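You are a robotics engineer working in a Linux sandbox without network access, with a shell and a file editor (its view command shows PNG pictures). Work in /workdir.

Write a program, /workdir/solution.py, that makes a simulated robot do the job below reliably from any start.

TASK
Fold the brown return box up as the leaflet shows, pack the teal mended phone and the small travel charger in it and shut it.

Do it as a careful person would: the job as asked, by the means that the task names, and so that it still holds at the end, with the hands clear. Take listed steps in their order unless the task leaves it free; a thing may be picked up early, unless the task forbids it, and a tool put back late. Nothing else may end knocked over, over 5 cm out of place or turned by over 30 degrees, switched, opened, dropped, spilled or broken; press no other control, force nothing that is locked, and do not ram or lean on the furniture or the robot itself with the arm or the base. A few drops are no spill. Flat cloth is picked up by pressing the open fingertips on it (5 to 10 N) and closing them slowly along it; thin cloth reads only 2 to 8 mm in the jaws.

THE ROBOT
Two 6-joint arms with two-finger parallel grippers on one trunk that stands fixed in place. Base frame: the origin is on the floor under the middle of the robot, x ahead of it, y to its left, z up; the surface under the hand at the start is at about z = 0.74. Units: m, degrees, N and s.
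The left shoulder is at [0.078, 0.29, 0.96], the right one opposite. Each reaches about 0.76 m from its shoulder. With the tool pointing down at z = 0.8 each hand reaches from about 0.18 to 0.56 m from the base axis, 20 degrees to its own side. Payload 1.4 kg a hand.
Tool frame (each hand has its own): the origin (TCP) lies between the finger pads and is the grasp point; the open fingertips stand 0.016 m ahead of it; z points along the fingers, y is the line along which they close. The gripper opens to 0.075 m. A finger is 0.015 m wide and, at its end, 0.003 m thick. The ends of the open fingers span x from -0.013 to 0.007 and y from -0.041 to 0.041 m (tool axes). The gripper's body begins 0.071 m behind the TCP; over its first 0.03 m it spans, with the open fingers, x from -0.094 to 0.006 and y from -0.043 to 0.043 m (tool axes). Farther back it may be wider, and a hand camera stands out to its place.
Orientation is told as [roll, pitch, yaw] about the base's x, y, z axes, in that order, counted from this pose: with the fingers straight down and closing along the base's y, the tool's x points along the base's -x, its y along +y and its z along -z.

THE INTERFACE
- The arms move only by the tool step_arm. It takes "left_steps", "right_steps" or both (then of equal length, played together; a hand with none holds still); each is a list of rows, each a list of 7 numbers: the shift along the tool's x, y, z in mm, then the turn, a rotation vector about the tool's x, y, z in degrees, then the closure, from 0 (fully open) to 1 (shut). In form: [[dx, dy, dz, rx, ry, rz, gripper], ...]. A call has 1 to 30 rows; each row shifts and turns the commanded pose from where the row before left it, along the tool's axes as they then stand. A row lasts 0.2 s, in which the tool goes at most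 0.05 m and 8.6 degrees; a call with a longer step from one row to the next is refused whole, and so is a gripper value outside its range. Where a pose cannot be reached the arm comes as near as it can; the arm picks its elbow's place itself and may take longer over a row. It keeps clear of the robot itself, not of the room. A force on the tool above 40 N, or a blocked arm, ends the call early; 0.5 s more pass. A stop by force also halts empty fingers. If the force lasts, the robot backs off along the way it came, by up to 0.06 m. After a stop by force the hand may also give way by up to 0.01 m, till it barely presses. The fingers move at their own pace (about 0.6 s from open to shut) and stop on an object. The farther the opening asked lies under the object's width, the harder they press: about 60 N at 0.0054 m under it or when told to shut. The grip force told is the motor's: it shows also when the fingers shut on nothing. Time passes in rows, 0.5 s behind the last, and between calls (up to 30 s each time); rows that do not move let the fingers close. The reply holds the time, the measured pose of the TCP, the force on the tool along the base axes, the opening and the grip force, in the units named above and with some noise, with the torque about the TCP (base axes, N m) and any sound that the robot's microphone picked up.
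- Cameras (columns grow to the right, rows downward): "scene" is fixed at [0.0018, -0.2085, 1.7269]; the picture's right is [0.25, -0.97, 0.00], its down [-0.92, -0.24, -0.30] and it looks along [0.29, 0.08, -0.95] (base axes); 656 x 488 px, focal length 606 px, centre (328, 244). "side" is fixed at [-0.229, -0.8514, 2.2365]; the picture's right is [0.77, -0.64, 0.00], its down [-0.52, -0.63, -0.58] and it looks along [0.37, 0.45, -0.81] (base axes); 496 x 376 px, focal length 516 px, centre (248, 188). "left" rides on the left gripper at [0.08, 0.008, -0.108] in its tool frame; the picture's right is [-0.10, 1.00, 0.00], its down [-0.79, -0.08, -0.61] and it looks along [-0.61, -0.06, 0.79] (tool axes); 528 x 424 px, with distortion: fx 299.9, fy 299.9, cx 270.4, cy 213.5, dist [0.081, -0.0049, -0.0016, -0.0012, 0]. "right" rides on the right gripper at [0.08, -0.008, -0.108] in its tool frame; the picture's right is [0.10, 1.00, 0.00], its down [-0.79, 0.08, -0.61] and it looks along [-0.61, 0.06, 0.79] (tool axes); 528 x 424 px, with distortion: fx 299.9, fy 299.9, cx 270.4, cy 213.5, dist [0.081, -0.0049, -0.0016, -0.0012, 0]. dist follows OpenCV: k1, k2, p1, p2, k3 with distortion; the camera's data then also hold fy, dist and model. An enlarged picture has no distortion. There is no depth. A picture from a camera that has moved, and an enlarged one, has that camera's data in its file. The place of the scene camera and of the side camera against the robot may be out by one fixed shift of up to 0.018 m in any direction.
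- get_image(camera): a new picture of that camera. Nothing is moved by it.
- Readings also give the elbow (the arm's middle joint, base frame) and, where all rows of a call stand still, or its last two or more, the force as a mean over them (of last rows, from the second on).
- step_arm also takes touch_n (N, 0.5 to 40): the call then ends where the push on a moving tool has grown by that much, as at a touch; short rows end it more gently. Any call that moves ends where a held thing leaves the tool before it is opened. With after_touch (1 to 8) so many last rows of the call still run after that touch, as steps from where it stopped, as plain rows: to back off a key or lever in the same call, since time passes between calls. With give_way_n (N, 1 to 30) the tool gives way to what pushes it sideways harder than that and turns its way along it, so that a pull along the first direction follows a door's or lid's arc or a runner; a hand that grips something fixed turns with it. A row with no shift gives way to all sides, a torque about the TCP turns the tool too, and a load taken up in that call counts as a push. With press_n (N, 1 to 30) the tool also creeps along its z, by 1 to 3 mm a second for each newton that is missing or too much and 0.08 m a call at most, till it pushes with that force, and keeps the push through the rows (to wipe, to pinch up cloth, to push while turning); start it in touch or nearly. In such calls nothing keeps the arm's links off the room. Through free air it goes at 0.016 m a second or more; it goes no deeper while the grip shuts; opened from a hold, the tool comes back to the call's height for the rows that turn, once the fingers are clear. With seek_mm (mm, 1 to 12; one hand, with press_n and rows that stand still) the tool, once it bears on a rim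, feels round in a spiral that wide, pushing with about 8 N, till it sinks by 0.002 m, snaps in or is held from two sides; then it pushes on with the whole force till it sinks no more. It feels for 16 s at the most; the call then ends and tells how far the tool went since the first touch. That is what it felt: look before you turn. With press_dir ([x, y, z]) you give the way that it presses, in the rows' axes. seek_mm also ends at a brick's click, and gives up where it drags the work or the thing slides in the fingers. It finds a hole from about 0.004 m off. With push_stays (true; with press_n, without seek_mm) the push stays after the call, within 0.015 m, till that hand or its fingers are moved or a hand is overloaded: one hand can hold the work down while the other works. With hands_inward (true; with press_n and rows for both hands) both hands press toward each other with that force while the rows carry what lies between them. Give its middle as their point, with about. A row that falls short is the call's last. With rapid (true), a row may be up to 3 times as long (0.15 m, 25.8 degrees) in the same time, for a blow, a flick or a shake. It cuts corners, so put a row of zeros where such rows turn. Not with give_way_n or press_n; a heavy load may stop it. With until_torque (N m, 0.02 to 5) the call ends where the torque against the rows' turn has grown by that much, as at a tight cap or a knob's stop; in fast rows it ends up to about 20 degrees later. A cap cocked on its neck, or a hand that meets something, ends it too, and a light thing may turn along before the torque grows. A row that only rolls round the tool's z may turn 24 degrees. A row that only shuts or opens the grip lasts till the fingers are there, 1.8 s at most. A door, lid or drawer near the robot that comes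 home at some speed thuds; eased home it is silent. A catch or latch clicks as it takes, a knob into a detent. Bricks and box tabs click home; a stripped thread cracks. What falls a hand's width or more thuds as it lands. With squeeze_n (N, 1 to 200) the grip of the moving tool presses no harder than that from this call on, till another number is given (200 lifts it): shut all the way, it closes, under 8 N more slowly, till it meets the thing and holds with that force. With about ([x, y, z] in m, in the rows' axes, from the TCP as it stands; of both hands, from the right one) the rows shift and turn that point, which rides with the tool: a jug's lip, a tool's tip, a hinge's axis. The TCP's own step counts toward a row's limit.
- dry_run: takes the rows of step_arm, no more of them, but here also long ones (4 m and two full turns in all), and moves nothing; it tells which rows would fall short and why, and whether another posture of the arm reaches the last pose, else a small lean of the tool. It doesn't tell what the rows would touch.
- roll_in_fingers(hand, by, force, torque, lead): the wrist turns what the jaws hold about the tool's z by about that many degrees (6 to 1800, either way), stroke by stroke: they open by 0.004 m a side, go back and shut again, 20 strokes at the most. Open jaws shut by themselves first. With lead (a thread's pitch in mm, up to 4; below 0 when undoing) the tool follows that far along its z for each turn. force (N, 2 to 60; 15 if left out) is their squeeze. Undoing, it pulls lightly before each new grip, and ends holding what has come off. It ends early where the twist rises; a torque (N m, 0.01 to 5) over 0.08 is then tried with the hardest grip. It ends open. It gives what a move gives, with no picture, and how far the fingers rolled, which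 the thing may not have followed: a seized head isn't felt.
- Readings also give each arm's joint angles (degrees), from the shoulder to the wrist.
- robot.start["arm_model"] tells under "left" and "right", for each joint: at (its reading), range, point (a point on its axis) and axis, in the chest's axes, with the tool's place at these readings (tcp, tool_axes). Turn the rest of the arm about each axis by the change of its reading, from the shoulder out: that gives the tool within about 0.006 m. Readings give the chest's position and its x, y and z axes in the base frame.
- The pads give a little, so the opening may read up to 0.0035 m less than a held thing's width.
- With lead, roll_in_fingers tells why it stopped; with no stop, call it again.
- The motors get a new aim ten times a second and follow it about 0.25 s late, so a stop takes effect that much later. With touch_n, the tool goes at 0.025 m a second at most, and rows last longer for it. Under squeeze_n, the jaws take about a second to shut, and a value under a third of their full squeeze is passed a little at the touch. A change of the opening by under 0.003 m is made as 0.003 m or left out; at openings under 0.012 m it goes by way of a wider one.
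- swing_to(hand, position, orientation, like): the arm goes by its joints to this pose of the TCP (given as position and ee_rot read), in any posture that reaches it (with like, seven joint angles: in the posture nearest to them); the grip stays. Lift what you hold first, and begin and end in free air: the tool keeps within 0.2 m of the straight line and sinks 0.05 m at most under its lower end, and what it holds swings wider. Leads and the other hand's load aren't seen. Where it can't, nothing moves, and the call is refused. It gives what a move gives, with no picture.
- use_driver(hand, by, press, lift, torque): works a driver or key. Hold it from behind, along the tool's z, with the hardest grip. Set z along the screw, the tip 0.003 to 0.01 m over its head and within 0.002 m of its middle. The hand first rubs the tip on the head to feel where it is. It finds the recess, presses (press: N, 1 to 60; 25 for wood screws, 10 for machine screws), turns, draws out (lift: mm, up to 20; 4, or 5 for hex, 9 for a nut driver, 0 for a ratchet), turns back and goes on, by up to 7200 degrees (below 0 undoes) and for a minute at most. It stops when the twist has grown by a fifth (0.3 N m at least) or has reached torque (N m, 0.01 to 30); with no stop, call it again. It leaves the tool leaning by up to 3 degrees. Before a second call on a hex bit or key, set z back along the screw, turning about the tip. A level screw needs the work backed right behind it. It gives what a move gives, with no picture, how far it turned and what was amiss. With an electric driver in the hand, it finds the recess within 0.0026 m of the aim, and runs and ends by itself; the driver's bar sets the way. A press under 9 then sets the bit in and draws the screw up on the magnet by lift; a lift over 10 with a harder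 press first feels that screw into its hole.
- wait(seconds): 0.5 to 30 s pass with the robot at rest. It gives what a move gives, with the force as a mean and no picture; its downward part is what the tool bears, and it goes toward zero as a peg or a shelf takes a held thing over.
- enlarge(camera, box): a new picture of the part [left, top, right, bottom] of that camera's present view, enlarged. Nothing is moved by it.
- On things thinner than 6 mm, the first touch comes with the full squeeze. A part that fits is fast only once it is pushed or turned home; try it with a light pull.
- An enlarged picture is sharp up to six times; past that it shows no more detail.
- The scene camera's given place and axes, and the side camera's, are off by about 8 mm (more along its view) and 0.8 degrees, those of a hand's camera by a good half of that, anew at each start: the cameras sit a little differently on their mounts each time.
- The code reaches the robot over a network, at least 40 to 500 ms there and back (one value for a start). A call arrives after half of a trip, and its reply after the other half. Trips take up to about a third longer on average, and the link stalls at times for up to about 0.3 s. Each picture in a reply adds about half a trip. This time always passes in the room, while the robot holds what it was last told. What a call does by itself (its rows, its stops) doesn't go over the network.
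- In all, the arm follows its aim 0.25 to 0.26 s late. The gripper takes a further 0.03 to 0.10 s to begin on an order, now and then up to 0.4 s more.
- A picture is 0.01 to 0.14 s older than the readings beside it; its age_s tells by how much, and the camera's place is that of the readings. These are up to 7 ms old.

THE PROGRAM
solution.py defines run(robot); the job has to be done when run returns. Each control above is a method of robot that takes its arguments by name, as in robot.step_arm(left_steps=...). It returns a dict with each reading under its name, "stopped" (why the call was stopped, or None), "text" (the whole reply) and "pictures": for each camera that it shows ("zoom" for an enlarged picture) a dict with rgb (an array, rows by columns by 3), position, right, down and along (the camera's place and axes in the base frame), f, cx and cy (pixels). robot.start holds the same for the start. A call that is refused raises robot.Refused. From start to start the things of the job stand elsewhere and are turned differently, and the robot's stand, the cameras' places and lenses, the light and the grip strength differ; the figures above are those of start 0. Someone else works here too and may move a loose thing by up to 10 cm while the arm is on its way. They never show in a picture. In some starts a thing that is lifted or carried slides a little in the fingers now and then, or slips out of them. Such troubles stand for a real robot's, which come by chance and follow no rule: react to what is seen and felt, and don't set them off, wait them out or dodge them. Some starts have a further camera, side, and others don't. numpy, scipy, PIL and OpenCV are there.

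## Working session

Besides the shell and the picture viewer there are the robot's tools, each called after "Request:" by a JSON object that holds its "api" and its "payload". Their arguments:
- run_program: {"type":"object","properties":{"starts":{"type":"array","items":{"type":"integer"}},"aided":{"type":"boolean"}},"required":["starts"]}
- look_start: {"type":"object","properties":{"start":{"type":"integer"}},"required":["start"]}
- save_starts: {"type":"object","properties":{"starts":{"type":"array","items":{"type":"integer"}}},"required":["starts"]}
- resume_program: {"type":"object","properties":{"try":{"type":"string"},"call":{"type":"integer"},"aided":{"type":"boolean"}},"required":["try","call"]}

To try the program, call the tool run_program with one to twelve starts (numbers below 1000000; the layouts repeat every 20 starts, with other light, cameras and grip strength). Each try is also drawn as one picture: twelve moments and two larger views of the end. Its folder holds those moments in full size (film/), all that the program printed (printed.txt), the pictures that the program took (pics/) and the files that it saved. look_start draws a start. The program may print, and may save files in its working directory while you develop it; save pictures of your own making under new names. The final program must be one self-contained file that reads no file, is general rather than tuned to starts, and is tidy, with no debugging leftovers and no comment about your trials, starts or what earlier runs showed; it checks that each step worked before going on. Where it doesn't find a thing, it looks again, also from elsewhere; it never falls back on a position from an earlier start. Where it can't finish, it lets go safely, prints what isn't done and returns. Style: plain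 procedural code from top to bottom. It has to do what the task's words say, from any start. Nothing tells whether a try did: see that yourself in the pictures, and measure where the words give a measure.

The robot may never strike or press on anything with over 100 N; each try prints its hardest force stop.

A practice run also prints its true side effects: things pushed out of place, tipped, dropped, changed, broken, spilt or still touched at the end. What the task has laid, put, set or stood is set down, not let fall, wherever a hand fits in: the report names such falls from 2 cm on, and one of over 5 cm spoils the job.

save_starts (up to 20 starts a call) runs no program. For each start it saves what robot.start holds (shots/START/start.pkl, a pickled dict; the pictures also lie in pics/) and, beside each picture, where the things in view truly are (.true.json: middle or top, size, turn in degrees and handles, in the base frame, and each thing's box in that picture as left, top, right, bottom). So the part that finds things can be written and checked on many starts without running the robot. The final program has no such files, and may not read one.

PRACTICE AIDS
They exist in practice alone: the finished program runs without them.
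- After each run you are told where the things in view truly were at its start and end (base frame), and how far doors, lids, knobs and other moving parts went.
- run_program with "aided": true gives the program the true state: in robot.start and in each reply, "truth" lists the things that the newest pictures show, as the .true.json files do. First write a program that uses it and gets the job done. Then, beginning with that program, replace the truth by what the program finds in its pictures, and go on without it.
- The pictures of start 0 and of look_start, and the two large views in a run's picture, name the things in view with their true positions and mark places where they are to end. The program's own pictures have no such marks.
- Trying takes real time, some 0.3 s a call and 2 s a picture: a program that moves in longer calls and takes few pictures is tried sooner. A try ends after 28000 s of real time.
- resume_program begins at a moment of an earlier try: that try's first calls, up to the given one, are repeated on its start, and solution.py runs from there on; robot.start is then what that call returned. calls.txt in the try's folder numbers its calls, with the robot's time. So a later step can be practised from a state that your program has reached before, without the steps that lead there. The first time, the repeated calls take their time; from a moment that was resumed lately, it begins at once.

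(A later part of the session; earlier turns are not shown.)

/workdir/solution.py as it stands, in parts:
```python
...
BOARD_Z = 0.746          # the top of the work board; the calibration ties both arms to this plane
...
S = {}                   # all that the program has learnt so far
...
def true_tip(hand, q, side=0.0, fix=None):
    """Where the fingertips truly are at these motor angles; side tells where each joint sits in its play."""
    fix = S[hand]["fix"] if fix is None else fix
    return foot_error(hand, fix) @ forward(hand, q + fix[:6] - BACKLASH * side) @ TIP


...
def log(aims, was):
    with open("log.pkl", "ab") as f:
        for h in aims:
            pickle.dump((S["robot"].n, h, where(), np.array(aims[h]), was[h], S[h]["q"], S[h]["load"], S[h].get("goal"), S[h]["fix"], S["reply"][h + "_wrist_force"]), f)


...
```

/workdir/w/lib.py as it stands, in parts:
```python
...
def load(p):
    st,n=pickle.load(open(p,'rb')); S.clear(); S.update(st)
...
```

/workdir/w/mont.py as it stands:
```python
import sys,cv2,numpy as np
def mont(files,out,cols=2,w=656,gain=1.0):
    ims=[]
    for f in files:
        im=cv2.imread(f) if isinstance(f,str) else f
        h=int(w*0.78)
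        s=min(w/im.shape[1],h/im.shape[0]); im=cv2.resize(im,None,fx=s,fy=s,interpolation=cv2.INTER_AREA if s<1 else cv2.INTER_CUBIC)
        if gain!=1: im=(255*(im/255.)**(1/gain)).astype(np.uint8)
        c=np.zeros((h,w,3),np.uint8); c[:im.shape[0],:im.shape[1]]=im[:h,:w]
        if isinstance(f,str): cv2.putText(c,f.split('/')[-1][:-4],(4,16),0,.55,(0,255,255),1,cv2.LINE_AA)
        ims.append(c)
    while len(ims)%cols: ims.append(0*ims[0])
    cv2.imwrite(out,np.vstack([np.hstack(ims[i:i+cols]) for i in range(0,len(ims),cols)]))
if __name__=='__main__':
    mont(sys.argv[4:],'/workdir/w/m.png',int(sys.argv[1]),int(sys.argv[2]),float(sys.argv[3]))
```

```bash
cd /workdir; cat src/d_move.py src/dev.py src/e_cal.py
```

```text
# ---------------------------------------------------------------- ways of touching

def finger_corners(depth):
    """Corners of the shut fingers, from their end back to this depth (m)."""
    return np.vstack([corners((-6 - 0.9 * d, 6), (-2.3 - 0.18 * d, 2.3 + 0.18 * d), (-d,)) for d in (0, depth * 1000)])


def touching(R, point, way, depth=0.0):
    """The pose in which the shut fingers, coming along this way, just reach the plane through the point."""
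    return frame(R, point - way * ((finger_corners(depth) @ R.T @ way).max() - 0.0007))


def drawn_back(T, distance):
    return T @ frame(p=(0, 0, -distance))


def least_slack(hand, poses):
    return min(slack(hand, T) for T in poses)


def is_clear(hand, poses):
    """Whether the arm can take these poses without meeting the robot's body or the other arm."""
    keys = [poses[i] for i in np.unique(np.linspace(0, len(poses) - 1, 14).astype(int))]
    way = list(np.linspace(S[hand]["aim"], joints_in_range(hand, above(keys[0], 0.16)), 7)) + [joints_for(hand, T) for T in keys]
    rows = [rows_between(hand, a, b, 1, S[hand]["grip"])[0] for a, b in zip(way, way[1:])]
    text = S["robot"].dry_run(**{hand + "_steps": rows})["text"]
    if max(short_rows(text), default=0) > 6 and not S.get("quiet"): print("[" + re.findall(r"fall short.*?: (.*?);", text)[0][-14:] + "]", end=" ")
    return max(short_rows(text), default=0) <= 6


def first_clear(hand, plans, enough, least):
    """The first of these lists of poses that keeps the joints well off their ends, else the one that comes nearest."""
    rated = sorted(((min(least_slack(hand, poses), enough), poses) for poses in plans), key=lambda pair: -pair[0])
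    return next((poses for margin, poses in rated if margin > least and is_clear(hand, poses)), None)


def best_of(hand, plans, enough=6):
    poses = first_clear(hand, plans, enough, -1)
    if poses is None:
        raise GiveUp(f"the {hand} hand cannot reach its work")
    return poses


def travel(hand, *stations, grip=None):
    """Go through free air; the wrist turns joint by joint, so that it stays within its range."""
    poses, last = [], tip(hand)
    for T in stations:
        a, b = joints_in_range(hand, last), joints_in_range(hand, T)
        n = int(max(np.abs(b - a).max() / (7 * DEG), norm(T[:3, 3] - last[:3, 3]) / 0.035)) + 1
        for t in np.arange(1, n + 1) / n:
            P = true_tip(hand, a + t * (b - a))
            poses.append(shifted(P, UP * max(0, last[2, 3] + t * (T[2, 3] - last[2, 3]) - P[2, 3])))
        last = T
    follow(hand, poses, grip=grip)


def above(T, height):
    return shifted(T, UP * max(0, BOARD_Z + height - T[2, 3]))


def come_to(hand, T, grip, height=0.09, within=0.0015):
    """Rise, cross over and come down on T."""
    go(hand, above(tip(hand), height))
    travel(hand, above(T, height), grip=grip)
    go(hand, T, pace=0.02, within=within)


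def withdraw(hand, grip=None):
    go(hand, above(tip(hand), 0.16))
    travel(hand, park(hand), grip=grip)
    swing(hand, park(hand))


def pin(hand, point, leans, force=18, brace=(0, 0, 0)):
    """Hold the card down at this point with the shut fingers, braced against a sideways push that is to come."""
    poses = best_of(hand, ([shifted(touching(R, point, -UP), UP * z) for z in (0.008, 0, 0.07)] for R in leans))
    come_to(hand, poses[0], 1.0, 0.07, 0.002)
    forces = np.r_[0, 0, 0, np.linspace(2, force, 6)]
    way = [between(poses[0], poses[1], min(1, (i + 1) / 3)) for i in range(len(forces))]
    press_on(hand, way, [[(np.multiply(brace, f / force) - UP * f, None)] for f in forces])


def unpin(hand, away=UP * 0.02):
    T = tip(hand)
    ease_off(hand, [shifted(T, UP * z) for z in (0.001, 0.001, 0.002, 0.003)])
    go(hand, shifted(T, away), pace=0.01)


def turn_by_force(hand, poses, pushes, more, most, drift=lambda: np.zeros(3), hinge=None):
    """Turn a panel with pushes that grow till the crease yields; the path waits for the fingertip.
    Each push is a force and its point; drift tells how far the card has crept. A fingertip that strays from the hinge
    bears toward it. Returns by how much the pushes were raised."""
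    points = np.array([point for (_, point), in pushes])
    own, reached = carry(inv(poses[0]), points[0]), -1
    while more <= most:
        crept = drift()
        i = np.linalg.norm(points + crept - carry(tip(hand), own), axis=1).argmin()
        if S.get("trace") in HANDS: print(i, round(more, 1), end=" "); trace(hand, poses[i])
        if S.get("trace") == "polar": polar(hand, S["H"], f"{i} {more:.1f} " + str(np.int32(np.round(((tip(hand) - poses[i])[:3, 3] - crept) @ S["H"][:3, :3] * 1000))) + str(np.int32(np.round(crept @ S["H"][:3, :2] * 1000))))
        if i == len(poses) - 1:
            print("f", round(more, 1), end=" ")
            return more
        more, reached = more + 0.7 * (i <= reached), max(i, reached)
        ahead = np.minimum([i + 1, i + 2], len(poses) - 1)
        T = shifted(poses[ahead[1]], crept)
        bearing = np.zeros(3)
        if hinge is not None:
            planned, now = (carry(inv(hinge), point) * (1, 0, 1) for point in (points[i], carry(tip(hand), own) - crept))
            bearing = -hinge[:3, :3] @ unit(now) * np.clip(400 * (norm(now) - norm(planned) - 0.001), 0, 2.5)
        follow(hand, [between(tip(hand), T, 0.5), T],
               [[(force + unit(force) * more + bearing, point + crept) for force, point in pushes[k]] for k in ahead])
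    raise GiveUp("a crease does not yield")


def arc(H, R, angles, radii, along=0.0, depth=0.0):
    """Poses of the shut fingers against a panel's outer face as it turns about the crease H, and the face's normals."""
    poses, normals = [], []
    for angle, radius in zip(angles, np.broadcast_to(radii, len(angles))):
        P = H @ frame(ry(-angle * DEG))
        poses.append(touching(R, carry(P, (radius, along, -CARD / 2)), P[:3, 2], depth))
        normals.append(P[:3, 2])
    return poses, normals


def panel_way(H, R, length, peak, righting, along=0.0, rest=41):
    """Poses and pushes that turn a panel of this length from its rest up to the peak. The hand begins with the axes R and
    rights itself as the panel rises, so that the panel's edge rides on the fingers for as long as it can. Once the tips take
    over, they also bear down, so as not to slide off the edge."""
    poses, pushes = [], []
    for angle in np.linspace(rest - 8, peak, int((peak - rest + 8) / 5)):
        turn = np.clip(angle - 30, 0, righting)
        radius = length * np.interp(angle - righting, (35, 90), (0.56, 0.62))
        (T,), _ = arc(H, rot(-H[:3, 1] * turn * DEG) @ R, [angle], radius, along, length - radius)
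        torque = np.interp(angle, (rest - 8, 1.6 * rest, 150), (0.01, 0.095, 0.11))
        ahead = np.interp(angle, (max(righting + 45, 85), max(righting + 60, 105), 140, 170), (5, 18, 18, 0))
        poses.append(T)
        pushes.append([(H[:3, :3] @ ry(-(angle + ahead) * DEG) @ UP * torque / np.interp(angle - turn, (45, 60), (length, radius)), T[:3, 3])])
    return poses, pushes


def fold_panel(hand, name, H, R, length, peak, along=0.0):
    """Fold a panel whose edge lies on this hand's shut fingers, while the other hand pins the card beside it.
    A first stroke breaks the crease; the second goes far past the mark, since the card springs back."""
    pinned = tip(other(hand))
    S["H"] = H

    def drift():
        return H[:3, 0] * ((tip(other(hand)) - pinned)[:3, 3] @ H[:3, 0])

    if S["angles"][name] < 33:
        first = carry(inv(H), tip(hand)[:3, 3])[0]
        angles = np.arange(8, 66, 5)
        poses, normals = arc(H, R, angles, np.interp(angles, (8, 50), (first, length - 0.012)), along)
        turn_by_force(hand, poses, [[(3.5 * unit(n - H[:3, 0] * np.interp(a, (20, 60), (0.3, 0))), T[:3, 3])] for a, n, T in zip(angles, normals, poses)], 0, 10, drift)
        peek("broken", hand)
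        ease_off(hand, line(tip(hand), drawn_back(tip(hand), 0.04), 0.006))
        low = [touching(R, carry(H, (length + out, along, z)) + drift(), -UP) for out, z in ((0.03, 0.02), (0.012, 0.003), (-0.008, 0.002))]
        go(hand, shifted(tip(hand), H[:3, 0] * 0.02), *low[:2], pace=0.012)
        go(hand, low[2], pace=0.006)
    for righting in (58, 50, 42, 28, 14, 0):
        poses, pushes = panel_way(H, R, length, peak, righting, along, np.clip(S["angles"][name], 41, 80))
        if least_slack(hand, poses) > 3 and is_clear(hand, [shifted(T, -H[:3, 0] * 0.02) for T in poses]):
            break
    go(hand, shifted(poses[0], drift()), pace=0.01, within=0.003)
    print("r", righting, end=" ")
    expect({name: 0.53 * peak}, (name,))
    turn_by_force(hand, poses, pushes, 0, 9.2, drift, H)
    print("c", round(drift() @ H[:3, 0] * 1000), end=" ")
    peek("peak", hand)
    T = frame(poses[-1][:3, :3], carry(H, (0, along, length + 0.008)) + drift())
    ease_off(hand, line(tip(hand), T, 0.004))
    go(hand, shifted(T, UP * 0.02 + H[:3, 0] * 0.03), pace=0.01)


def leans_of(hand, way, tilts):
    """Tool axes that lean toward this heading with the fingers closing that way, or turned a little from it."""
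    return [leaning(way + off, tilt, way + off + (90 if hand == "left" else -90))
            for tilt in tilts for off in (0, -15, 15, -28)]


def opening(hand):
    """How far a hand has to open to come free: card that is not locked yet springs after the fingers."""
    width = S[hand]["width"]
    if width < 0.001:
        return 0.0
    return width + 0.014 if "front" in S["caught"] and S[hand]["grip"] == 1 else max(width + 0.014, 0.055)


def clear_hands():
    """Take the load off both hands, let go of the box and park them; the hand that pins it goes last."""
    busy = [hand for hand in HANDS if S[hand]["astray"] or norm((tip(hand) - park(hand))[:3, 3]) > 0.03]
    busy.sort(key=lambda hand: norm(S[hand]["load"]))
    letting_go = (lambda hand: ease_off(hand, [tip(hand)] * 2),
                  lambda hand: set_grip(hand, closure(opening(hand)), squeeze_n=200),
                  lambda hand: go(hand, drawn_back(tip(hand), 0.075), pace=0.012),
                  lambda hand: go(hand, shifted(above(tip(hand), 0.12), (max(0, 0.03 - camera_room(tip(hand))), 0, 0)), pace=0.015))
    parking = (withdraw, lambda hand: swing(hand, park(hand)))
    for hand, step in [*itertools.product(busy, letting_go), *itertools.product(busy, parking)]:
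        try:
            step(hand)
        except (GiveUp, S["robot"].Refused):
            continue


def expect(angles, *groups):
    """Note the angles that a step should leave behind, and which creases have to be searched for afterwards."""
    S["angles"].update(angles)
    S["touched"] += groups or [(name,) for name in angles]


def look_at_box(states, margin):
    X = np.vstack([slab_corners(panel_moves(state)).reshape(-1, 3) for state in states])
    return read_card(look_closely(np.vstack([X + d for d in corners((-margin, margin), (-margin, margin), (0,))])))


def look_from_above(state, hand):
    middle = slab_corners(panel_moves(state)).mean((0, 1))
    way = heading(middle - ARM_FOOT[hand])
    views = [viewpoint(hand, middle, leaning(way + 180, tilt, way + 180), 0.34) for tilt in (0, 10, 20, 30, 40)]
    T = max(views, key=lambda T: min(slack(hand, T), 8))
    travel(hand, T, grip=0.0)
    follow(hand, [T] * 2)
    picture = read_card(look(hand))
    withdraw(hand)
    return picture


def observe(before):
    """Find the box as the last step should have left it, or as it was before; look farther and from elsewhere if need be."""
    guesses, helpers = [box_state(), before], []
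    for margin, hand in ((25, None), (150, None), (25, "left"), (150, None), (25, "right")):
        picture = look_at_box(guesses, margin)
        if hand and (helpers or outline_match(picture, guesses[0])[0] < 0.9 or outline_match(picture, guesses[0])[1] < 0.7):
            helpers = [look_from_above(guesses[0], hand)]
        turns = range(-24, 25, 3) if margin < 100 else range(-90, 91, 5)
        pictures = [picture] + helpers * (margin < 100)
        states = [fit_state(pictures, shift_roughly(picture, guess, turns), S["touched"]) for guess in guesses]
        state = max(states, key=lambda state: agreement(pictures, state) + 40 * (state is states[0]))
        match, seen = outline_match(picture, state)
        report(pictures, state, match, seen)
        if margin < 100 and match > 0.87 and (seen > 0.7 or helpers):
            S["box"] = lying(state["x"] / 1000, state["y"] / 1000, state["yaw"] * DEG)
            S["angles"], S["touched"] = {name: state[name] for name in CREASES}, []
            return
        guesses = [{**guess, "x": state["x"], "y": state["y"], "yaw": state["yaw"]} for guess in [state] + guesses[:1]]
        if margin > 100:
            S["touched"] += [(name,) for name in CREASES if S["angles"][name] > 0 and name not in S["caught"] and (name,) not in S["touched"]]
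    raise Unfinished("the box is not to be made out")


def until(what, done, step, tries=3):
    """Do a step and look at the outcome, again where it has not worked."""
    for _ in range(tries):
        if done():
            return
        S["before"] = box_state()
        try:
            step()
        except GiveUp as trouble:
            print(f"Could not {what} this time: {trouble}")
            clear_hands()
        S["what"] = what
        observe(S["before"])
        ckpt(str(S["robot"].n))
    if not done():
        raise Unfinished(f"could not {what}")


# ---------------------------------------------------------------- development only
import pickle, time, os
np.set_printoptions(suppress=True, precision=1, linewidth=200)


class Counted:
    def __init__(self, robot, n=0):
        self.robot, self.n, self.start, self.Refused, self.last = robot, n, robot.start, robot.Refused, robot.start

    def __getattr__(self, name):
        def call(**kw):
            self.n += 1
            self.last = getattr(self.robot, name)(**kw)
            if S.get("forces") and name == "step_arm":
                h = S["forces"]
                print(self.n, np.array(self.last[h + "_wrist_force"]), np.array(self.last[h + "_torque"]) * 100, np.array(self.last[h + "_position"]) * 1000)
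            for l in self.last["text"].splitlines():
                if "heard" in l: print(">>", self.n, l[7:30], end=" ")
            return self.last
        return call


def ckpt(name):
    pickle.dump(({k: v for k, v in S.items() if k != "robot"}, S["robot"].n), open(f"ck_{name}.pkl", "wb"))
    open("ck.txt", "a").write(f"{name} {S['robot'].n}\n")


def restore(robot, path):
    state, n = pickle.load(open(path, "rb"))
    S.clear(); S.update(state); S["robot"] = Counted(robot, n)
    if "near" not in S: S["near"] = 0.25


def auto(robot):
    import glob
    for d in sorted(glob.glob("/workdir/runs/*_start*"), reverse=True)[:400]:
        if not os.path.exists(d + "/ck.txt") or not os.path.exists(d + "/calls.txt"): continue
        times = {l.split()[0]: float(l.split()[1]) for l in open(d + "/calls.txt") if l[0].isdigit()}
        for name, n in [l.split() for l in open(d + "/ck.txt")][::-1]:
            if abs(times.get(n, -9) - robot.start["time_s"]) < 0.2:
                state, m = pickle.load(open(f"{d}/ck_{name}.pkl", "rb"))
                if m == int(n) and all(norm(np.subtract(state["reply"][h + "_position"], robot.start[h + "_position"])) < 0.008 for h in HANDS):
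                    restore(robot, f"{d}/ck_{name}.pkl")
                    return name
    raise RuntimeError("no checkpoint")


def truth():
    return {t["name"].replace("brown return box", "").strip() or "box": t for t in S["robot"].last.get("truth", [])}


def tell(label="", *hands):
    t = truth()
    s = label
    for k, v in t.items():
        pass
    for h in hands:
        s += f" {h[0]}{np.int32(np.round(inbox_(tip(h)[:3, 3])))} w{S[h]['width'] * 1000:.0f} F{np.int32(np.round(S['reply'][h + '_wrist_force']))}"
    if "box" in t: s += " " + box_off(t)
    s += " | " + ", ".join(f"{abbr(short(k))} {v['now']:.0f}" for k, v in sorted(t.items()) if "now" in v and abs(v["now"]) > 2.9 and not any(w in k for w in S.get("mute", ["back ear"])))
    snd = {k: v for k, v in S["reply"].items() if "sound" in k or "hear" in k}
    print(s, snd or "")


def keep(name, picture):
    pickle.dump((picture, truth(), {k: S[k] for k in ("box", "angles", "gauge") if k in S}), open(f"p_{name}.pkl", "wb"))
    cv2.imwrite(f"p_{name}.png", picture["rgb"][..., ::-1])


def snap(name, r=0.15, c=None):
    c = S["box"][:3, 3] if c is None else c
    keep(name, look_closely(c + corners((-r * 700, r * 700), (-r * 700, r * 700), (0, 40))))


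def short(k):
    return {"front wall": "front", "wall top": "top", "inner wall": "inner", "back wall": "back", "lid flap": "flap"}.get(k, k.replace("lid wing", "wing"))


def cheat(name="seen"):
    """Follow the box by the truth (aided runs only)."""
    p = look_closely(spot(0, 30) + corners((-190, 190), (-190, 190), (0, 40)))
    t = truth()
    if "box" in t:
        T = lying(*t["box"]["centre"][:2], t["box"]["yaw"] * DEG)
        if "gauge" not in S: S["gauge"] = S["box"] @ inv(T)
        S["box"] = S["gauge"] @ T
    for k, v in t.items():
        if "now" in v: S["angles"][short(k)] = v["now"]
    if name:
        keep(f"{S['robot'].n:04d}_" + name.replace(" ", "_"), p); tell(f"{S['robot'].n} {name}:")


def peek(label, *hands):
    if not any(w in label for w in S.get("peeks", [])): return
    p = look(hands[0])
    t = truth()
    keep(f"{S['robot'].n}_" + label.replace(" ", "_"), p)
    tell(label, *hands)




def inbox_(p):
    return carry(inv(S["box"]), p) * 1000


def trace(hand, T):
    p = look(S["trace"] if S["trace"] in HANDS else hand)
    keep(f"{S['robot'].n}_tr", p)
    t = truth()
    print(f"w{S[hand]['width'] * 1000:.0f}", inbox_(tip(hand)[:3, 3]), inbox_(tip(hand)[:3, 3]) - inbox_(T[:3, 3]), "F", inbox_(np.array(S["reply"][hand + "_wrist_force"]) / 1000 + S["box"][:3, 3]),
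          box_off(t), ", ".join(f"{short(k).replace('left ', 'L').replace('right ', 'R')} {v['now']:.0f}" for k, v in t.items() if "now" in v and abs(v["now"]) > 2.9 and any(w in k for w in S.get("watch", [""]))))


def model_force(hand):
    q = S[hand]["q"]; T = true_tip(hand, q)
    J = np.array([np.r_[(true_tip(hand, q + e * 1e-5) - T)[:3, 3], rotvec(true_tip(hand, q + e * 1e-5)[:3, :3] @ T[:3, :3].T)] for e in np.eye(6)]) / 1e-5
    return inbox_(np.linalg.solve(J, STIFFNESS * (S[hand]["aim"] - q))[:3] / 1000 + S["box"][:3, 3])


def extra():
    return [l for l in S["reply"]["text"].splitlines() if not l.startswith(("left", "right", "chest", "time"))]


def abbr(k):
    return k.replace("left ", "L").replace("right ", "R").replace(" ear", "E").replace("front", "fr").replace("back", "bk")


def report(pictures, state, match, seen):
    t = truth()
    n = S["robot"].n
    line = f"{n} {str(S.get('what'))[:6]}" + f" m{match * 100:.0f}/{seen * 100:.0f}" * int(match < 0.96 or seen < 0.75) + f" {state['x']:.0f},{state['y']:.0f},{state['yaw']:.0f}"
    if "box" in t and "gauge" in S:
        T = S["gauge"] @ lying(*t["box"]["centre"][:2], t["box"]["yaw"] * DEG)
        e = np.array([state['x'] - T[0, 3] * 1000, state['y'] - T[1, 3] * 1000, wrap(state['yaw'] * DEG - yaw_of(T)) / DEG])
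        if np.abs(e).max() > 1.6: line += f" ERR {e}"
        if t["box"]["tilt"]: line += f" TILT {t['box']['tilt']}"
    now = {short(k): v["now"] for k, v in t.items() if "now" in v}
    old = S.get("before", state)
    for k in CREASES:
        off = k in now and abs(now[k] - state[k]) > (7 if k not in S["caught"] else 12)
        if off or abs(state[k] - old[k]) > 6 and k not in S["caught"]:
            line += f" {abbr(k)} {state[k]:.0f}" + (f"({now[k]:.0f}{'!' * off})" if k in now else "")
    print(line)
    for i, p in enumerate(pictures):
        name = f"{n:04d}_{i}_" + re.sub(r"\W", "_", str(S.get("what")))[:12]
        p = {k: v for k, v in p.items() if k not in ("card", "flutes", "unsure")}
        pickle.dump((p, t, dict({k: S[k] for k in ("box", "angles", "gauge", "touched", "caught", "before") if k in S}, state=state)), open(f"p_{name}.pkl", "wb"))
        cv2.imwrite(f"p_{name}.png", p["rgb"][..., ::-1])


def gauge():
    look_at_blank()
    t = truth()
    if "box" in t: S["gauge"] = S["box"] @ inv(lying(*t["box"]["centre"][:2], t["box"]["yaw"] * DEG))


def box_off(t):
    if "box" not in t or "gauge" not in S: return ""
    D = inv(S["box"]) @ S["gauge"] @ lying(*t["box"]["centre"][:2], t["box"]["yaw"] * DEG)
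    return f"box{D[0, 3] * 1000:+.0f}{D[1, 3] * 1000:+.0f}{yaw_of(D) / DEG:+.0f}t{t['box']['tilt']}"


def polar(hand, H, label):
    if not S.get("trace"):
        return print(label, end=" ")
    keep(f"{S['robot'].n}_tr", look(hand))
    t = {short(k): v for k, v in truth().items()}
    name = S["touched"][-1][0]
    q = S[hand]["q"]; T = true_tip(hand, q)
    J = np.array([np.r_[(true_tip(hand, q + e * 1e-5) - T)[:3, 3], rotvec(true_tip(hand, q + e * 1e-5)[:3, :3] @ T[:3, :3].T)] for e in np.eye(6)]) / 1e-5
    rest = (S[hand]["aim"] - q - S[hand]["load"]) / friction(hand, q)
    if name in t:
        a = t[name]["now"] * DEG
        c = carry(inv(H), carry(S["gauge"], t[name]["centre"])) * 1000
        half = 19.7 if "side" in name else 15.8
        p = carry(inv(H), tip(hand)[:3, 3]) * 1000
        root = c - half * np.array([np.cos(a), 0, np.sin(a)])
        label += f" true {a / DEG:.0f} r{(p - root) @ (np.cos(a), 0, np.sin(a)):.0f} n{(p - root) @ (-np.sin(a), 0, np.cos(a)):.0f} root {root[0]:.0f},{root[2]:.0f}"
    print(label)


def where():
    import traceback
    return "/".join(f"{f.name[:9]}:{f.lineno}" if i == 0 else f.name[:9] for i, f in enumerate(
        [f for f in traceback.extract_stack()[::-1] if f.name not in ("where", "log", "send", "follow", "go", "settle", "<lambda>", "travel", "come_to")][:2]))


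def log(aims, was):
    with open("log.pkl", "ab") as f:
        for h in aims:
            pickle.dump((S["robot"].n, h, where(), np.array(aims[h]), was[h], S[h]["q"], S[h]["load"], S[h].get("goal"), S[h]["fix"], S["reply"][h + "_wrist_force"]), f)


def to_file(f):
    import contextlib
    def g(*a):
        if not S.get("tofile") or a[0] == "blocked": return f(*a)
        with open("trace.txt", "a") as out, contextlib.redirect_stdout(out):
            if f.__name__ != "peek": print(S["robot"].n, end=" ")
            return f(*a)
    return g


peek, polar, trace = to_file(peek), to_file(polar), to_file(trace)


# ---------------------------------------------------------------- getting one's bearings

# Views of the blank for a hand camera: the hand's pitch, roll and turn (degrees), and the distance.
SURVEY = [(5, 0, 0, .36), (0, 0, 60, .3), (25, 25, 50, .26), (30, 0, 0, .2), (25, -25, -50, .26), (0, 0, -60, .28), (0, 0, 0, .22)]


def look_at_blank():
    return look_closely(carry(S["box"], np.c_[OUTLINE * 1.1, 0 * OUTLINE[:, 0]]))


def find_blank():
    for _ in range(3):
        S["scene"] = look("scene")
        _, S["box"] = search_blank(S["scene"])
        S["spells"].append(S["box"])
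        if use_view(look_at_blank()):
            return calibrate()
        S["spells"].pop()
    raise Unfinished("the flat box is not to be seen")


def blank_has_stayed():
    fit = fit_blank(look_at_blank(), S["box"])
    if fit is None:
        return False
    moved = inv(S["scene_views"][-1]["seen"]) @ fit[0]
    shift = S["scene_views"][-1]["pose"][:3, :3] @ (fit[0] - S["scene_views"][-1]["seen"])[:3, 3]
    sight = unit(S["box"][:3, 3] - S["scene"]["pose"][:3, 3])
    return norm(np.cross(shift, sight)) < 0.002 and abs(yaw_of(moved)) < 1 * DEG


def survey(hand):
    middle = carry(S["box"], (0, 0.02, 0))
    way = np.arctan2(*(middle - ARM_FOOT[hand])[1::-1])
    pictures = []
    for pitch, roll, turn, distance in SURVEY:
        turns = (rz(way) @ ry(-(pitch + more) * DEG) @ rx(roll * DEG) @ POINT_DOWN @ rz(turn * DEG) for more in range(0, 40, 5))
        T = next((T for T in (viewpoint(hand, middle, R, distance) for R in turns) if slack(hand, T) > 3), None)
        if T is not None:
            a, b = S[hand]["aim"], joints_for(hand, T)
            send({hand: list(np.linspace(a, b, int(np.abs(b - a).max() / (6 * DEG)) + 2)[1:]) + [b] * 2})
            pictures.append(look(hand))
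            if use_view(pictures[-1]) and len(S[hand]["views"]) < 3:
                calibrate()
    go(hand, shifted(tip(hand), UP * 0.08), park(hand))
    review(hand, pictures)


def get_bearings():
    """Find the blank and the board's edge, and calibrate both arms on views of the blank."""
    S.update(spells=[], scene_views=[], errors=np.zeros(42), angles=dict.fromkeys(CREASES, 0.0), touched=[], caught=set())
    for hand in HANDS:
        swing(hand, park(hand))
    find_blank()
    for hand in HANDS * 3:
        if not S[hand]["views"]:
            survey(hand)
            if len(S[hand]["views"]) < 4 or not blank_has_stayed():
                print("   again", hand, len(S[hand]["views"]))
                S[hand]["views"] = []
                find_blank()
    if not all(S[hand]["views"] for hand in HANDS):
        raise Unfinished("a hand's camera does not show the box")
    r = calibrate()
    S["calibrated"] = True
    S["edge"], S["near"] = find_board(S["scene"])
    if S["edge"] is None:
        S["edge"], S["near"] = find_board(look_closely(corners((250, 750), (-100, 400), (1000 * BOARD_Z,))))
    if S["edge"] is None:
        raise Unfinished("the board's edge is not to be seen")
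    print("cal", round(np.sqrt((r ** 2).mean()), 2), round(np.abs(r).max(), 1), [(len(S[h]["views"]), len(S[h]["apexes"])) for h in HANDS], "edge", S["edge"][1, 3].round(3), round(yaw_of(S["edge"]) / DEG), S["near"].__round__(3))
```

```bash
cd /workdir; ls runs/164_start42 | head -80; cat runs/164_start42/printed.txt | tail -20
```

```text
calls.txt
ck.txt
ck_128.pkl
ck_193.pkl
ck_215.pkl
ck_321.pkl
ck_419.pkl
ck_441.pkl
ck_486.pkl
ck_553.pkl
ck_576.pkl
ck_64.pkl
ck_684.pkl
ck_786.pkl
ck_808.pkl
ck_82.pkl
ck_848.pkl
ck_864.pkl
ck_880.pkl
ck_896.pkl
ck_back.pkl
ck_cal.pkl
ck_capped.pkl
ck_ears.pkl
ck_first.pkl
ck_flap.pkl
ck_front.pkl
ck_left_wing.pkl
ck_phone.pkl
ck_pushed.pkl
ck_right_wing.pkl
ck_room.pkl
ck_second.pkl
ck_squeezed.pkl
ck_tabs.pkl
ck_upright.pkl
film
film.png
log.pkl
p_0064_0_room.pkl
p_0064_0_room.png
p_0082_0_lay_the_blan.pkl
p_0082_0_lay_the_blan.png
p_0128_0_first.pkl
p_0128_0_first.png
p_0193_0_second.pkl
p_0193_0_second.png
p_0215_0_move_the_box.pkl
p_0215_0_move_the_box.png
p_0321_0_ears.pkl
p_0321_0_ears.png
p_0419_0_front.pkl
p_0419_0_front.png
p_0441_0_move_the_box.pkl
p_0441_0_move_the_box.png
p_0486_0_back.pkl
p_0486_0_back.png
p_0553_0_flap.pkl
p_0553_0_flap.png
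p_0576_0_move_the_box.pkl
p_0576_0_move_the_box.png
p_0684_0_left_wing.pkl
p_0684_0_left_wing.png
p_0786_0_right_wing.pkl
p_0786_0_right_wing.png
p_0808_0_move_the_box.pkl
p_0808_0_move_the_box.png
p_0848_0_phone.pkl
p_0848_0_phone.png
p_0864_0_charger.pkl
p_0864_0_charger.png
p_0880_0_charger.pkl
p_0880_0_charger.png
p_0896_0_charger.pkl
p_0896_0_charger.png
p_401_press_on.pkl
p_401_press_on.png
p_406_snag0.pkl
p_406_snag0.png
p_410_snag1.pkl
aside 15 f 3.2 f 3.2 >> 405 click, click p 4 419 front 377,181,1
lag 2 441 move t 346,90,0
486 back 345,89,0 bk 42(41)
f 6.3 [ the other arm] r 50 f 1.4 c 0 553 flap 345,90,-0 flap 67(62)
lag 3 576 move t 485,175,91
f 6.3 r 50 f 4.2 c 0 684 left w 489,180,93 Lwing 90(94)
f 5.6 r 58 f 0.7 c 1 786 right  492,177,91 Rwing 92(90)
lag 7 808 move t 350,131,-6
phone 0.06 [56.5 41.6  0. ] -0.37
848 phone 350,131,-6
charger 0.06 [ 265.6 -105.1    0. ] -0.35
Could not charger this time: the right hand cannot reach its work
864 charge 350,131,-6 ERR [ 0.2 -1.7  0.4]
charger 0.06 [ 265.6 -109.1    0. ] -0.45
Could not charger this time: the right hand cannot reach its work
880 charge 350,131,-6
charger 0.06 [ 265.1 -107.1    0. ] -0.32
Could not charger this time: the right hand cannot reach its work
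896 charge 350,131,-6 ERR [ 0.2 -1.7  0.4]
NOT DONE: could not charger
```

```bash
cd /workdir; ls runs/164_start42/*charger* runs/164_start42/*phone* runs/164_start59/*charger* runs/164_start59/*phone* runs/164_start53/*phone* | grep png; for s in 59 53 52 57; do echo == $s; tail -22 runs/164_start$s/printed.txt; done
```

```text
runs/164_start42/p_0848_0_phone.png
runs/164_start42/p_0864_0_charger.png
runs/164_start42/p_0880_0_charger.png
runs/164_start42/p_0896_0_charger.png
runs/164_start42/p_44_charger.png
runs/164_start42/p_47_charger.png
runs/164_start42/p_817_phone.png
runs/164_start42/p_820_phone.png
runs/164_start42/p_855_charger.png
runs/164_start42/p_871_charger.png
runs/164_start42/p_887_charger.png
runs/164_start53/p_0799_0_phone.png
runs/164_start53/p_0818_0_phone.png
runs/164_start53/p_0846_0_phone.png
runs/164_start53/p_782_phone.png
runs/164_start53/p_785_phone.png
runs/164_start53/p_809_phone.png
runs/164_start53/p_828_phone.png
runs/164_start53/p_831_phone.png
runs/164_start59/p_0854_0_phone.png
runs/164_start59/p_0912_0_phone.png
runs/164_start59/p_0934_0_charger.png
runs/164_start59/p_0955_0_charger.png
runs/164_start59/p_0975_0_charger.png
runs/164_start59/p_825_phone.png
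runs/164_start59/p_828_phone.png
runs/164_start59/p_882_phone.png
runs/164_start59/p_885_phone.png
runs/164_start59/p_922_charger.png
runs/164_start59/p_925_charger.png
runs/164_start59/p_943_charger.png
runs/164_start59/p_946_charger.png
runs/164_start59/p_963_charger.png
runs/164_start59/p_966_charger.png
== 59
p 5 423 front 384,175,-3
lag 2 442 move t 375,93,-3
485 back 376,90,-3 bk 36(41) lid 12(5!)
f 7.7 r 58 f 1.4 c 1 563 flap 375,93,-4 flap 62(65)
lag 5 584 move t 525,135,90
f 6.3 r 50 f 2.8 c -1 689 left w 529,141,92 Lwing 90
f 4.9 r 58 f 1.4 c 1 792 right  532,139,90 Rwing 94(93)
lag 6 816 move t 379,111,-7
854 phone 395,133,12
lag 4 875 move t 381,119,-5
phone 0.06 [ 6.  -3.6  0. ] -0.68
912 phone 381,119,-5
charger 0.03 [211.7 -61.9   0. ] -0.02
Could not charger this time: the right hand cannot reach its work
934 charge 381,119,-5
charger 0.03 [211.7 -62.8   0. ] 0.18
Could not charger this time: the right hand cannot reach its work
955 charge 381,119,-5
charger 0.03 [217.2 -63.4   0. ] -0.07
Could not charger this time: the right hand cannot reach its work
975 charge 381,119,-5
NOT DONE: could not charger
== 53
40 room 467,89,120
58 lay th 426,125,91
c -5 102 first 428,131,93 Lside 73
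f 2.1 r 58 f 7.0 c 0 171 second 429,131,91 Rside 79(82)
lag 5 194 move t 382,122,4 ERR [-0.9  2.  -0.1]
297 ears 383,124,4 LfrE 81 LbkE 92(92) RfrE 79 RbkE 91(92)
aside 15 f 2.5 f 2.5 >> 379 click, click p 6 STOP ease_off:370/press_on_ row 2 (left hand): the held thing left the tool; the comman
394 front 385,133,4
lag 3 416 move t 348,19,2
459 back 350,15,1 bk 40(42)
f 2.8 r 58 f 2.8 c 1 523 flap 350,21,1 ERR [-2.   3.  -0.2] flap 62(65)
lag 5 546 move t 483,67,90
f 4.9 [ the other arm] r 50 f 1.4 c 0 646 left w 487,72,92 Lwing 92
f 2.8 r 58 f 1.4 c 1 751 right  490,70,91 Rwing 91(95)
lag 5 775 move t 351,108,-6
Could not phone this time: the phone is not in the fingers
799 phone 351,108,-6
Could not phone this time: the phone is not where it was
818 phone 351,108,-6
Could not phone this time: the phone is not in the fingers
846 phone 351,108,-6
NOT DONE: could not phone
== 52
lag 5 187 move t 384,171,-1 ERR [-2.8 -0.2 -0.2]
296 ears 385,174,-1 ERR [-1.7  0.1 -0.1] LfrE 82(84) LbkE 90(91) RfrE 79 RbkE 90(91)
aside 15 f 2.5 f 2.5 >> 375 click, click p 4 389 front 383,179,-1 ERR [-2.  -0.6 -0.2]
lag 2 410 move t 340,92,-0 ERR [-2.2 -0.8  0.2]
453 back 339,90,-1 ERR [-2.5 -1.1  0. ] bk 36(41) lid 12(6)
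f 4.9 [ the other arm] [ the other arm] r 42 f 0.7 c 1 522 flap 339,91,-1 ERR [-2.2 -1.  -0.3] bk 30(38!) lid 15(5!) flap 115(59!)
lag 3 544 move t 474,170,90 bk 30(38!) lid 15(5!) flap 115(59!)
f 4.2 [ the other arm] [ the other arm] r 42 f 2.1 c 1 648 left w 478,176,93 bk 30(39!) lid 15(5!) flap 115(59!) Lwing 90(93)
f 3.5 r 58 f 0.7 c 1 749 right  481,173,91 bk 30(39!) lid 15(5!) flap 115(59!) Rwing 92(92)
lag 3 776 move t 347,131,-6 ERR [-2.  -0.8 -0.4] bk 30(39!) lid 15(5!) flap 110(59!)
813 phone 347,131,-6 ERR [-2.  -0.8 -0.4] bk 30(39!) lid 15(5!) flap 109(59!)
846 charge 347,131,-6 ERR [-1.7 -1.1 -0.4] bk 30(39!) lid 15(5!) flap 109(59!)
SHORT ease_off:370/release_f ['right row 1 (row 1:  meet the other arm;  0.007 m and 1.0)']
z 0 916 lid m74/100 348,162,-4 ERR [-1.3 11.7 -0.4] bk 78(51!) lid 20(51!) flap 86(12!) Rwing 102(91!)
917 lid 348,151,-4 ERR [-1.8  1.3 -0.4] bk 64(51!) lid 34(51!) flap 86(12!) Rwing 101(91!)
918 lid 348,150,-4 ERR [-2.1  0.  -0. ] bk 52(51) lid 49(51) flap 0(12!)
lag 5 937 move t 344,128,-6 flap 0(13!)
z 15 z -1 1020 lid 343,70,-9 flap 0(-34!)
lag 5 1040 move t 344,126,-6 ERR [-2.  -0.9  0.1] flap 0(-31!)
SHORT ease_off:370/release_f ['right row 1 (row 1:  meet the other arm;  0.003 m and 0.0)']
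z 0 1110 lid 339,64,-12 flap 0(-37!)
NOT DONE: could not lid
== 57
aside 15 f 1.8 f 1.8 p 2 >> 415 click, click p 3 429 front 384,192,1
lag 4 449 move t 345,66,-0 ERR [-1.6  0.2  0.4]
492 back 343,60,-0 bk 42(41)
f 4.9 r 58 f 0.0 c 1 557 flap 343,62,-1 ERR [-1.7  0.4  0.1] flap 59(57)
lag 4 583 move t 487,110,90
f 5.6 [ the other arm] r 50 f 4.9 c -1 693 left w 492,117,92 Lwing 91
f 2.8 r 58 f 0.7 c 1 794 right  495,114,90 Rwing 95(93)
lag 6 818 move t 347,114,-7
854 phone 347,114,-7
890 charge 347,114,-7
z -1 959 lid m71/100 354,170,-5 ERR [ 2.7 37.6  0. ] bk 96(51!) lid 12(50!) flap 86(28!)
960 lid m69/100 353,170,-5 ERR [ 2.4 37.6  0. ] bk 96(51!) lid 12(50!) flap 86(28!)
967 lid m67/100 352,158,-5 ERR [ 1.4 25.6 -0.5] bk 96(51!) lid 6(50!) flap 124(28!) RbkE 98(89!) Rwing 102(93!)
968 lid m64/100 352,158,-4 ERR [ 0.7 25.6  0.5] bk 96(51!) lid 6(50!) flap 124(28!) RbkE 98(89!)
975 lid 350,133,-4 bk 78(51!) lid 18(50!) flap 48(28!) Rwing 106(93!)
lag 4 994 move t 347,111,-6 bk 78(52!) lid 19(51!) flap 48(32!) Rwing 106(93!)
STOP track:355/lead_lid row 1 (left hand): the held thing left the tool; the comman
z -2 1061 lid 351,147,-6 bk 60(51!) lid 42(52!) flap 48(35!) Rwing 100(92!)
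lag 4 1078 move t 348,114,-6 bk 62(52!) lid 42(53!) flap 48(35!)
STOP track:355/lead_lid row 3 (left hand): the held thing left the tool; the comman
z -2 1145 lid 349,145,-5 bk 66(51!) lid 36(53!) flap 48(24!) Rwing 100(92!)
NOT DONE: could not lid
```

```bash
cd /workdir; python3 w/mont.py 3 528 1.0 runs/164_start42/p_855_charger.png runs/164_start59/p_922_charger.png runs/164_start59/p_925_charger.png runs/164_start53/p_782_phone.png runs/164_start53/p_785_phone.png runs/164_start53/p_809_phone.png runs/164_start53/p_828_phone.png runs/164_start53/p_831_phone.png runs/164_start59/p_828_phone.png
```

```text
(no output)
```

View /workdir/w/m.png

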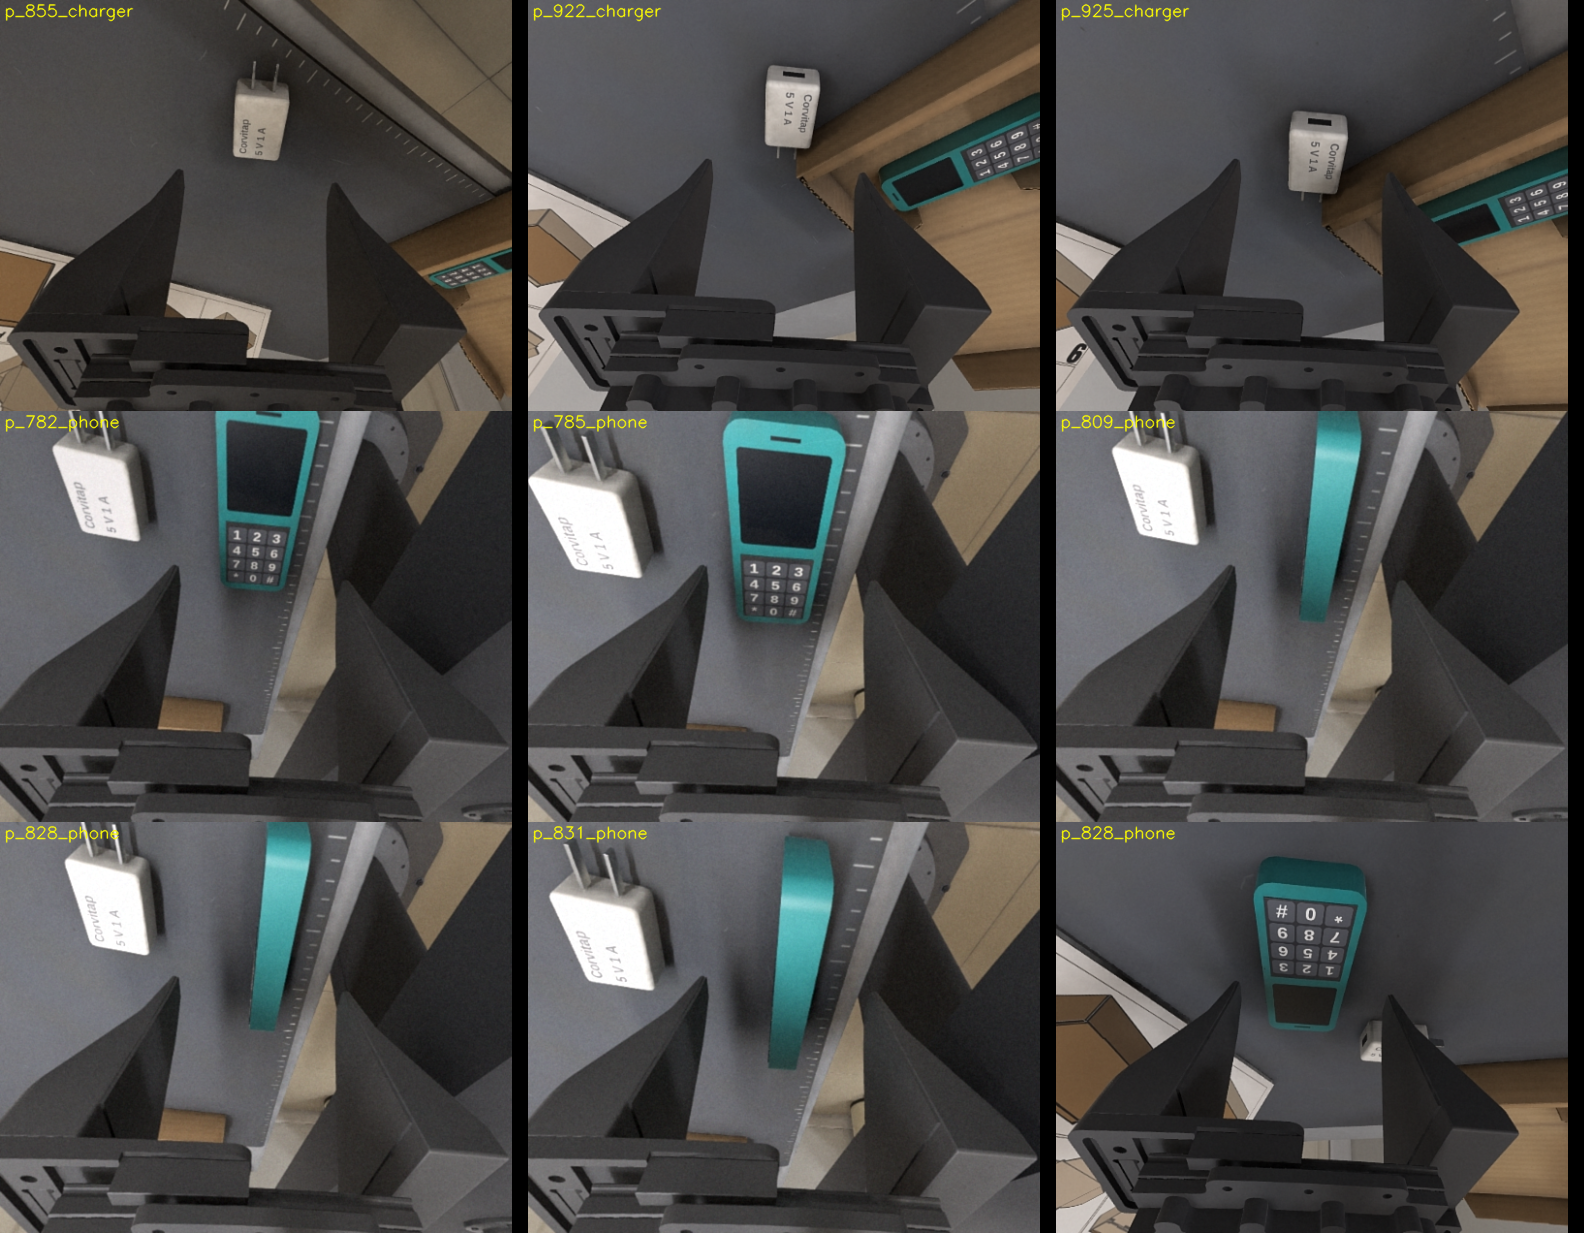

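```bash
cd /workdir; cat w/t60.py; cat w/t62.py; sed -n '783,800p' runs/164_start53/calls.txt | cut -c1-220; cat > w/t80.py <<'E'
import sys,pickle,numpy as np
sys.path.insert(0,'/workdir')
import solution as s
from solution import *
run,ck,a,b=sys.argv[1],sys.argv[2],int(sys.argv[3]),int(sys.argv[4])
state,n=pickle.load(open(f'runs/{run}/ck_{ck}.pkl','rb')); S.update(state)
f=open(f'runs/{run}/log.pkl','rb')
while True:
    try: n,h,w,aims,was,q,load,goal,fix,F=pickle.load(f)
    except EOFError: break
    if a<=n<=b:
        T=true_tip(h,q)
        print(n,h[0],w,(T[:3,3]-(0,0,BOARD_Z))*1000,'goal',(goal[:3,3]-(0,0,BOARD_Z))*1000,'z',np.round(T[:3,2]*100),'y',np.round(T[:3,1]*100),F)
E
python3 w/t80.py 164_start53 799 776 800
```

```text
import sys, pickle; sys.path.insert(0, "/workdir"); sys.path.insert(0, "/workdir/w")
from solution import *
def recs(d):
    f = open(f"/workdir/runs/{d}/log.pkl", "rb")
    while True:
        try: yield pickle.load(f)
        except EOFError: return
d, a, b = sys.argv[1], int(sys.argv[2]), int(sys.argv[3])
np.set_printoptions(precision=1, suppress=True, linewidth=220, sign="+", floatmode="fixed")
for n, h, wh, aims, was, q, load, goal, fix, F in recs(d):
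    if a <= n <= b:
        S[h] = dict(fix=fix)
        print(n, h[0], wh[:14], "q", q / DEG, "moved", (q - was[h] if isinstance(was, dict) else q - was) / DEG, "err", (joints_for(h, goal) - q) / DEG, "lead/fr", (aims[-1] - q - load) / friction(h, q), "ld", load / DEG)
import sys, pickle, glob; sys.path.insert(0, "/workdir")
from solution import *
def recs(d):
    f = open(f"/workdir/runs/{d}/log.pkl", "rb")
    while True:
        try: yield pickle.load(f)
        except EOFError: return
d, ck, a, b = sys.argv[1], sys.argv[2], int(sys.argv[3]), int(sys.argv[4])
state, _ = pickle.load(open(f"/workdir/runs/{d}/ck_{ck}.pkl", "rb")); S.update(state)
np.set_printoptions(precision=1, suppress=True, linewidth=220, sign="+", floatmode="fixed")
off = float(sys.argv[5]) if len(sys.argv) > 5 else 0
for n, h, wh, aims, was, q, load, goal, fix, F in recs(d):
    if a <= n <= b:
        T = true_tip(h, q, np.tanh((aims[-1] - q) / (0.2 * DEG)))
        s = -np.sign(T[2, 1]) * off / 1000
        P = lambda T: inbox_(carry(T, (0, s, 0)))
        print(n, h[0], wh[:16].ljust(16), "at", P(T), "goal", P(goal), "F", np.array(F) @ S["box"][:3, :3], "z", T[:3, 2] @ S["box"][:3, :3], "x", T[:3, 0] @ S["box"][:3, :3])
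783 1110.7 s dry_run
784 1111.8 s step_arm
785 1111.9 s get_image
786 1112.4 s dry_run
787 1113.2 s step_arm
788 1115.1 s step_arm
789 1118.6 s step_arm
790 1120.2 s step_arm
791 1121.3 s step_arm
792 1122.6 s step_arm
793 1124.6 s step_arm
794 1125.9 s step_arm
795 1127.0 s step_arm
796 1130.8 s step_arm
797 1131.7 s swing_to
798 1132.5 s swing_to
799 1132.7 s enlarge
800 1133.6 s enlarge
779 r take:2019/pack [ 219.4 -460.   214.7] goal [ 219.6 -459.5  214.7] z [   0.   -0. -100.] y [  1. 100.  -0.] [0.2, 0.6, -0.2]
780 r take:2019/pack [ 236.4 -240.2  100.2] goal [ 240.  -239.5  100. ] z [ -2.  20. -98.] y [-100.    0.    2.] [2.1, -0.2, 0.6]
781 r take:2019/pack [ 236.4 -238.8   65.4] goal [ 240.  -239.5   65. ] z [ -1.  21. -98.] y [-100.   -1.    1.] [-0.1, -1.0, 1.4]
784 r take:2021/pack [ 229.8 -239.3   33.9] goal [ 239.  -236.5   35. ] z [ -3.  19. -98.] y [-100.   -0.    3.] [0.4, -0.9, 0.5]
787 r take:2033/pack [ 231.8 -243.3   29.2] goal [ 236.  -241.5   30. ] z [ -1.  20. -98.] y [-100.    1.    2.] [0.4, 0.8, 0.3]
788 r take:2034/pack [ 236.4 -241.     4.5] goal [ 236.  -241.5    5. ] z [  1.  21. -98.] y [-100.   -0.   -1.] [0.8, 0.0, 1.7]
789 r set_grip:413/take [ 237.  -239.9    3.7] goal [ 236.  -241.5    5. ] z [  1.  21. -98.] y [-100.   -1.   -1.] [0.6, 0.1, 0.8]
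790 r set_grip:413/take [ 236.4 -239.3    3.7] goal [ 236.  -241.5    5. ] z [  1.  21. -98.] y [-100.   -1.   -1.] [-0.1, -0.4, 0.3]
791 r ease_off:370/clear_han [ 235.2 -239.5    3.7] goal [ 236.8 -238.8    4. ] z [  0.  21. -98.] y [-100.   -1.   -1.] [-0.4, -0.2, 0.8]
792 r set_grip:413/clear_han [ 235.1 -239.5    3.8] goal [ 236.8 -238.8    4. ] z [  0.  21. -98.] y [-100.   -1.   -1.] [0.6, -1.0, -0.4]
793 r clear_han:1220/until [ 238.9 -255.3   77.7] goal [ 235.  -256.    77.2] z [  2.  22. -98.] y [-100.   -1.   -2.] [0.3, 0.6, -0.9]
794 r clear_han:1220/until [ 243.6 -253.6  120.3] goal [ 238.2 -255.1  120. ] z [  4.  22. -97.] y [-100.   -1.   -4.] [-0.3, 0.2, -0.5]
795 r withdraw:1089/clear_han [ 249.6 -252.1  160.9] goal [ 243.  -253.5  160. ] z [  5.  22. -97.] y [-100.   -1.   -6.] [0.3, 0.0, -1.0]
796 r withdraw:1090/clear_han [ 219.4 -461.9  212.8] goal [ 220. -460.  214.] z [  -0.    0. -100.] y [ -0. 100.   0.] [-1.5, 0.9, -0.6]
```

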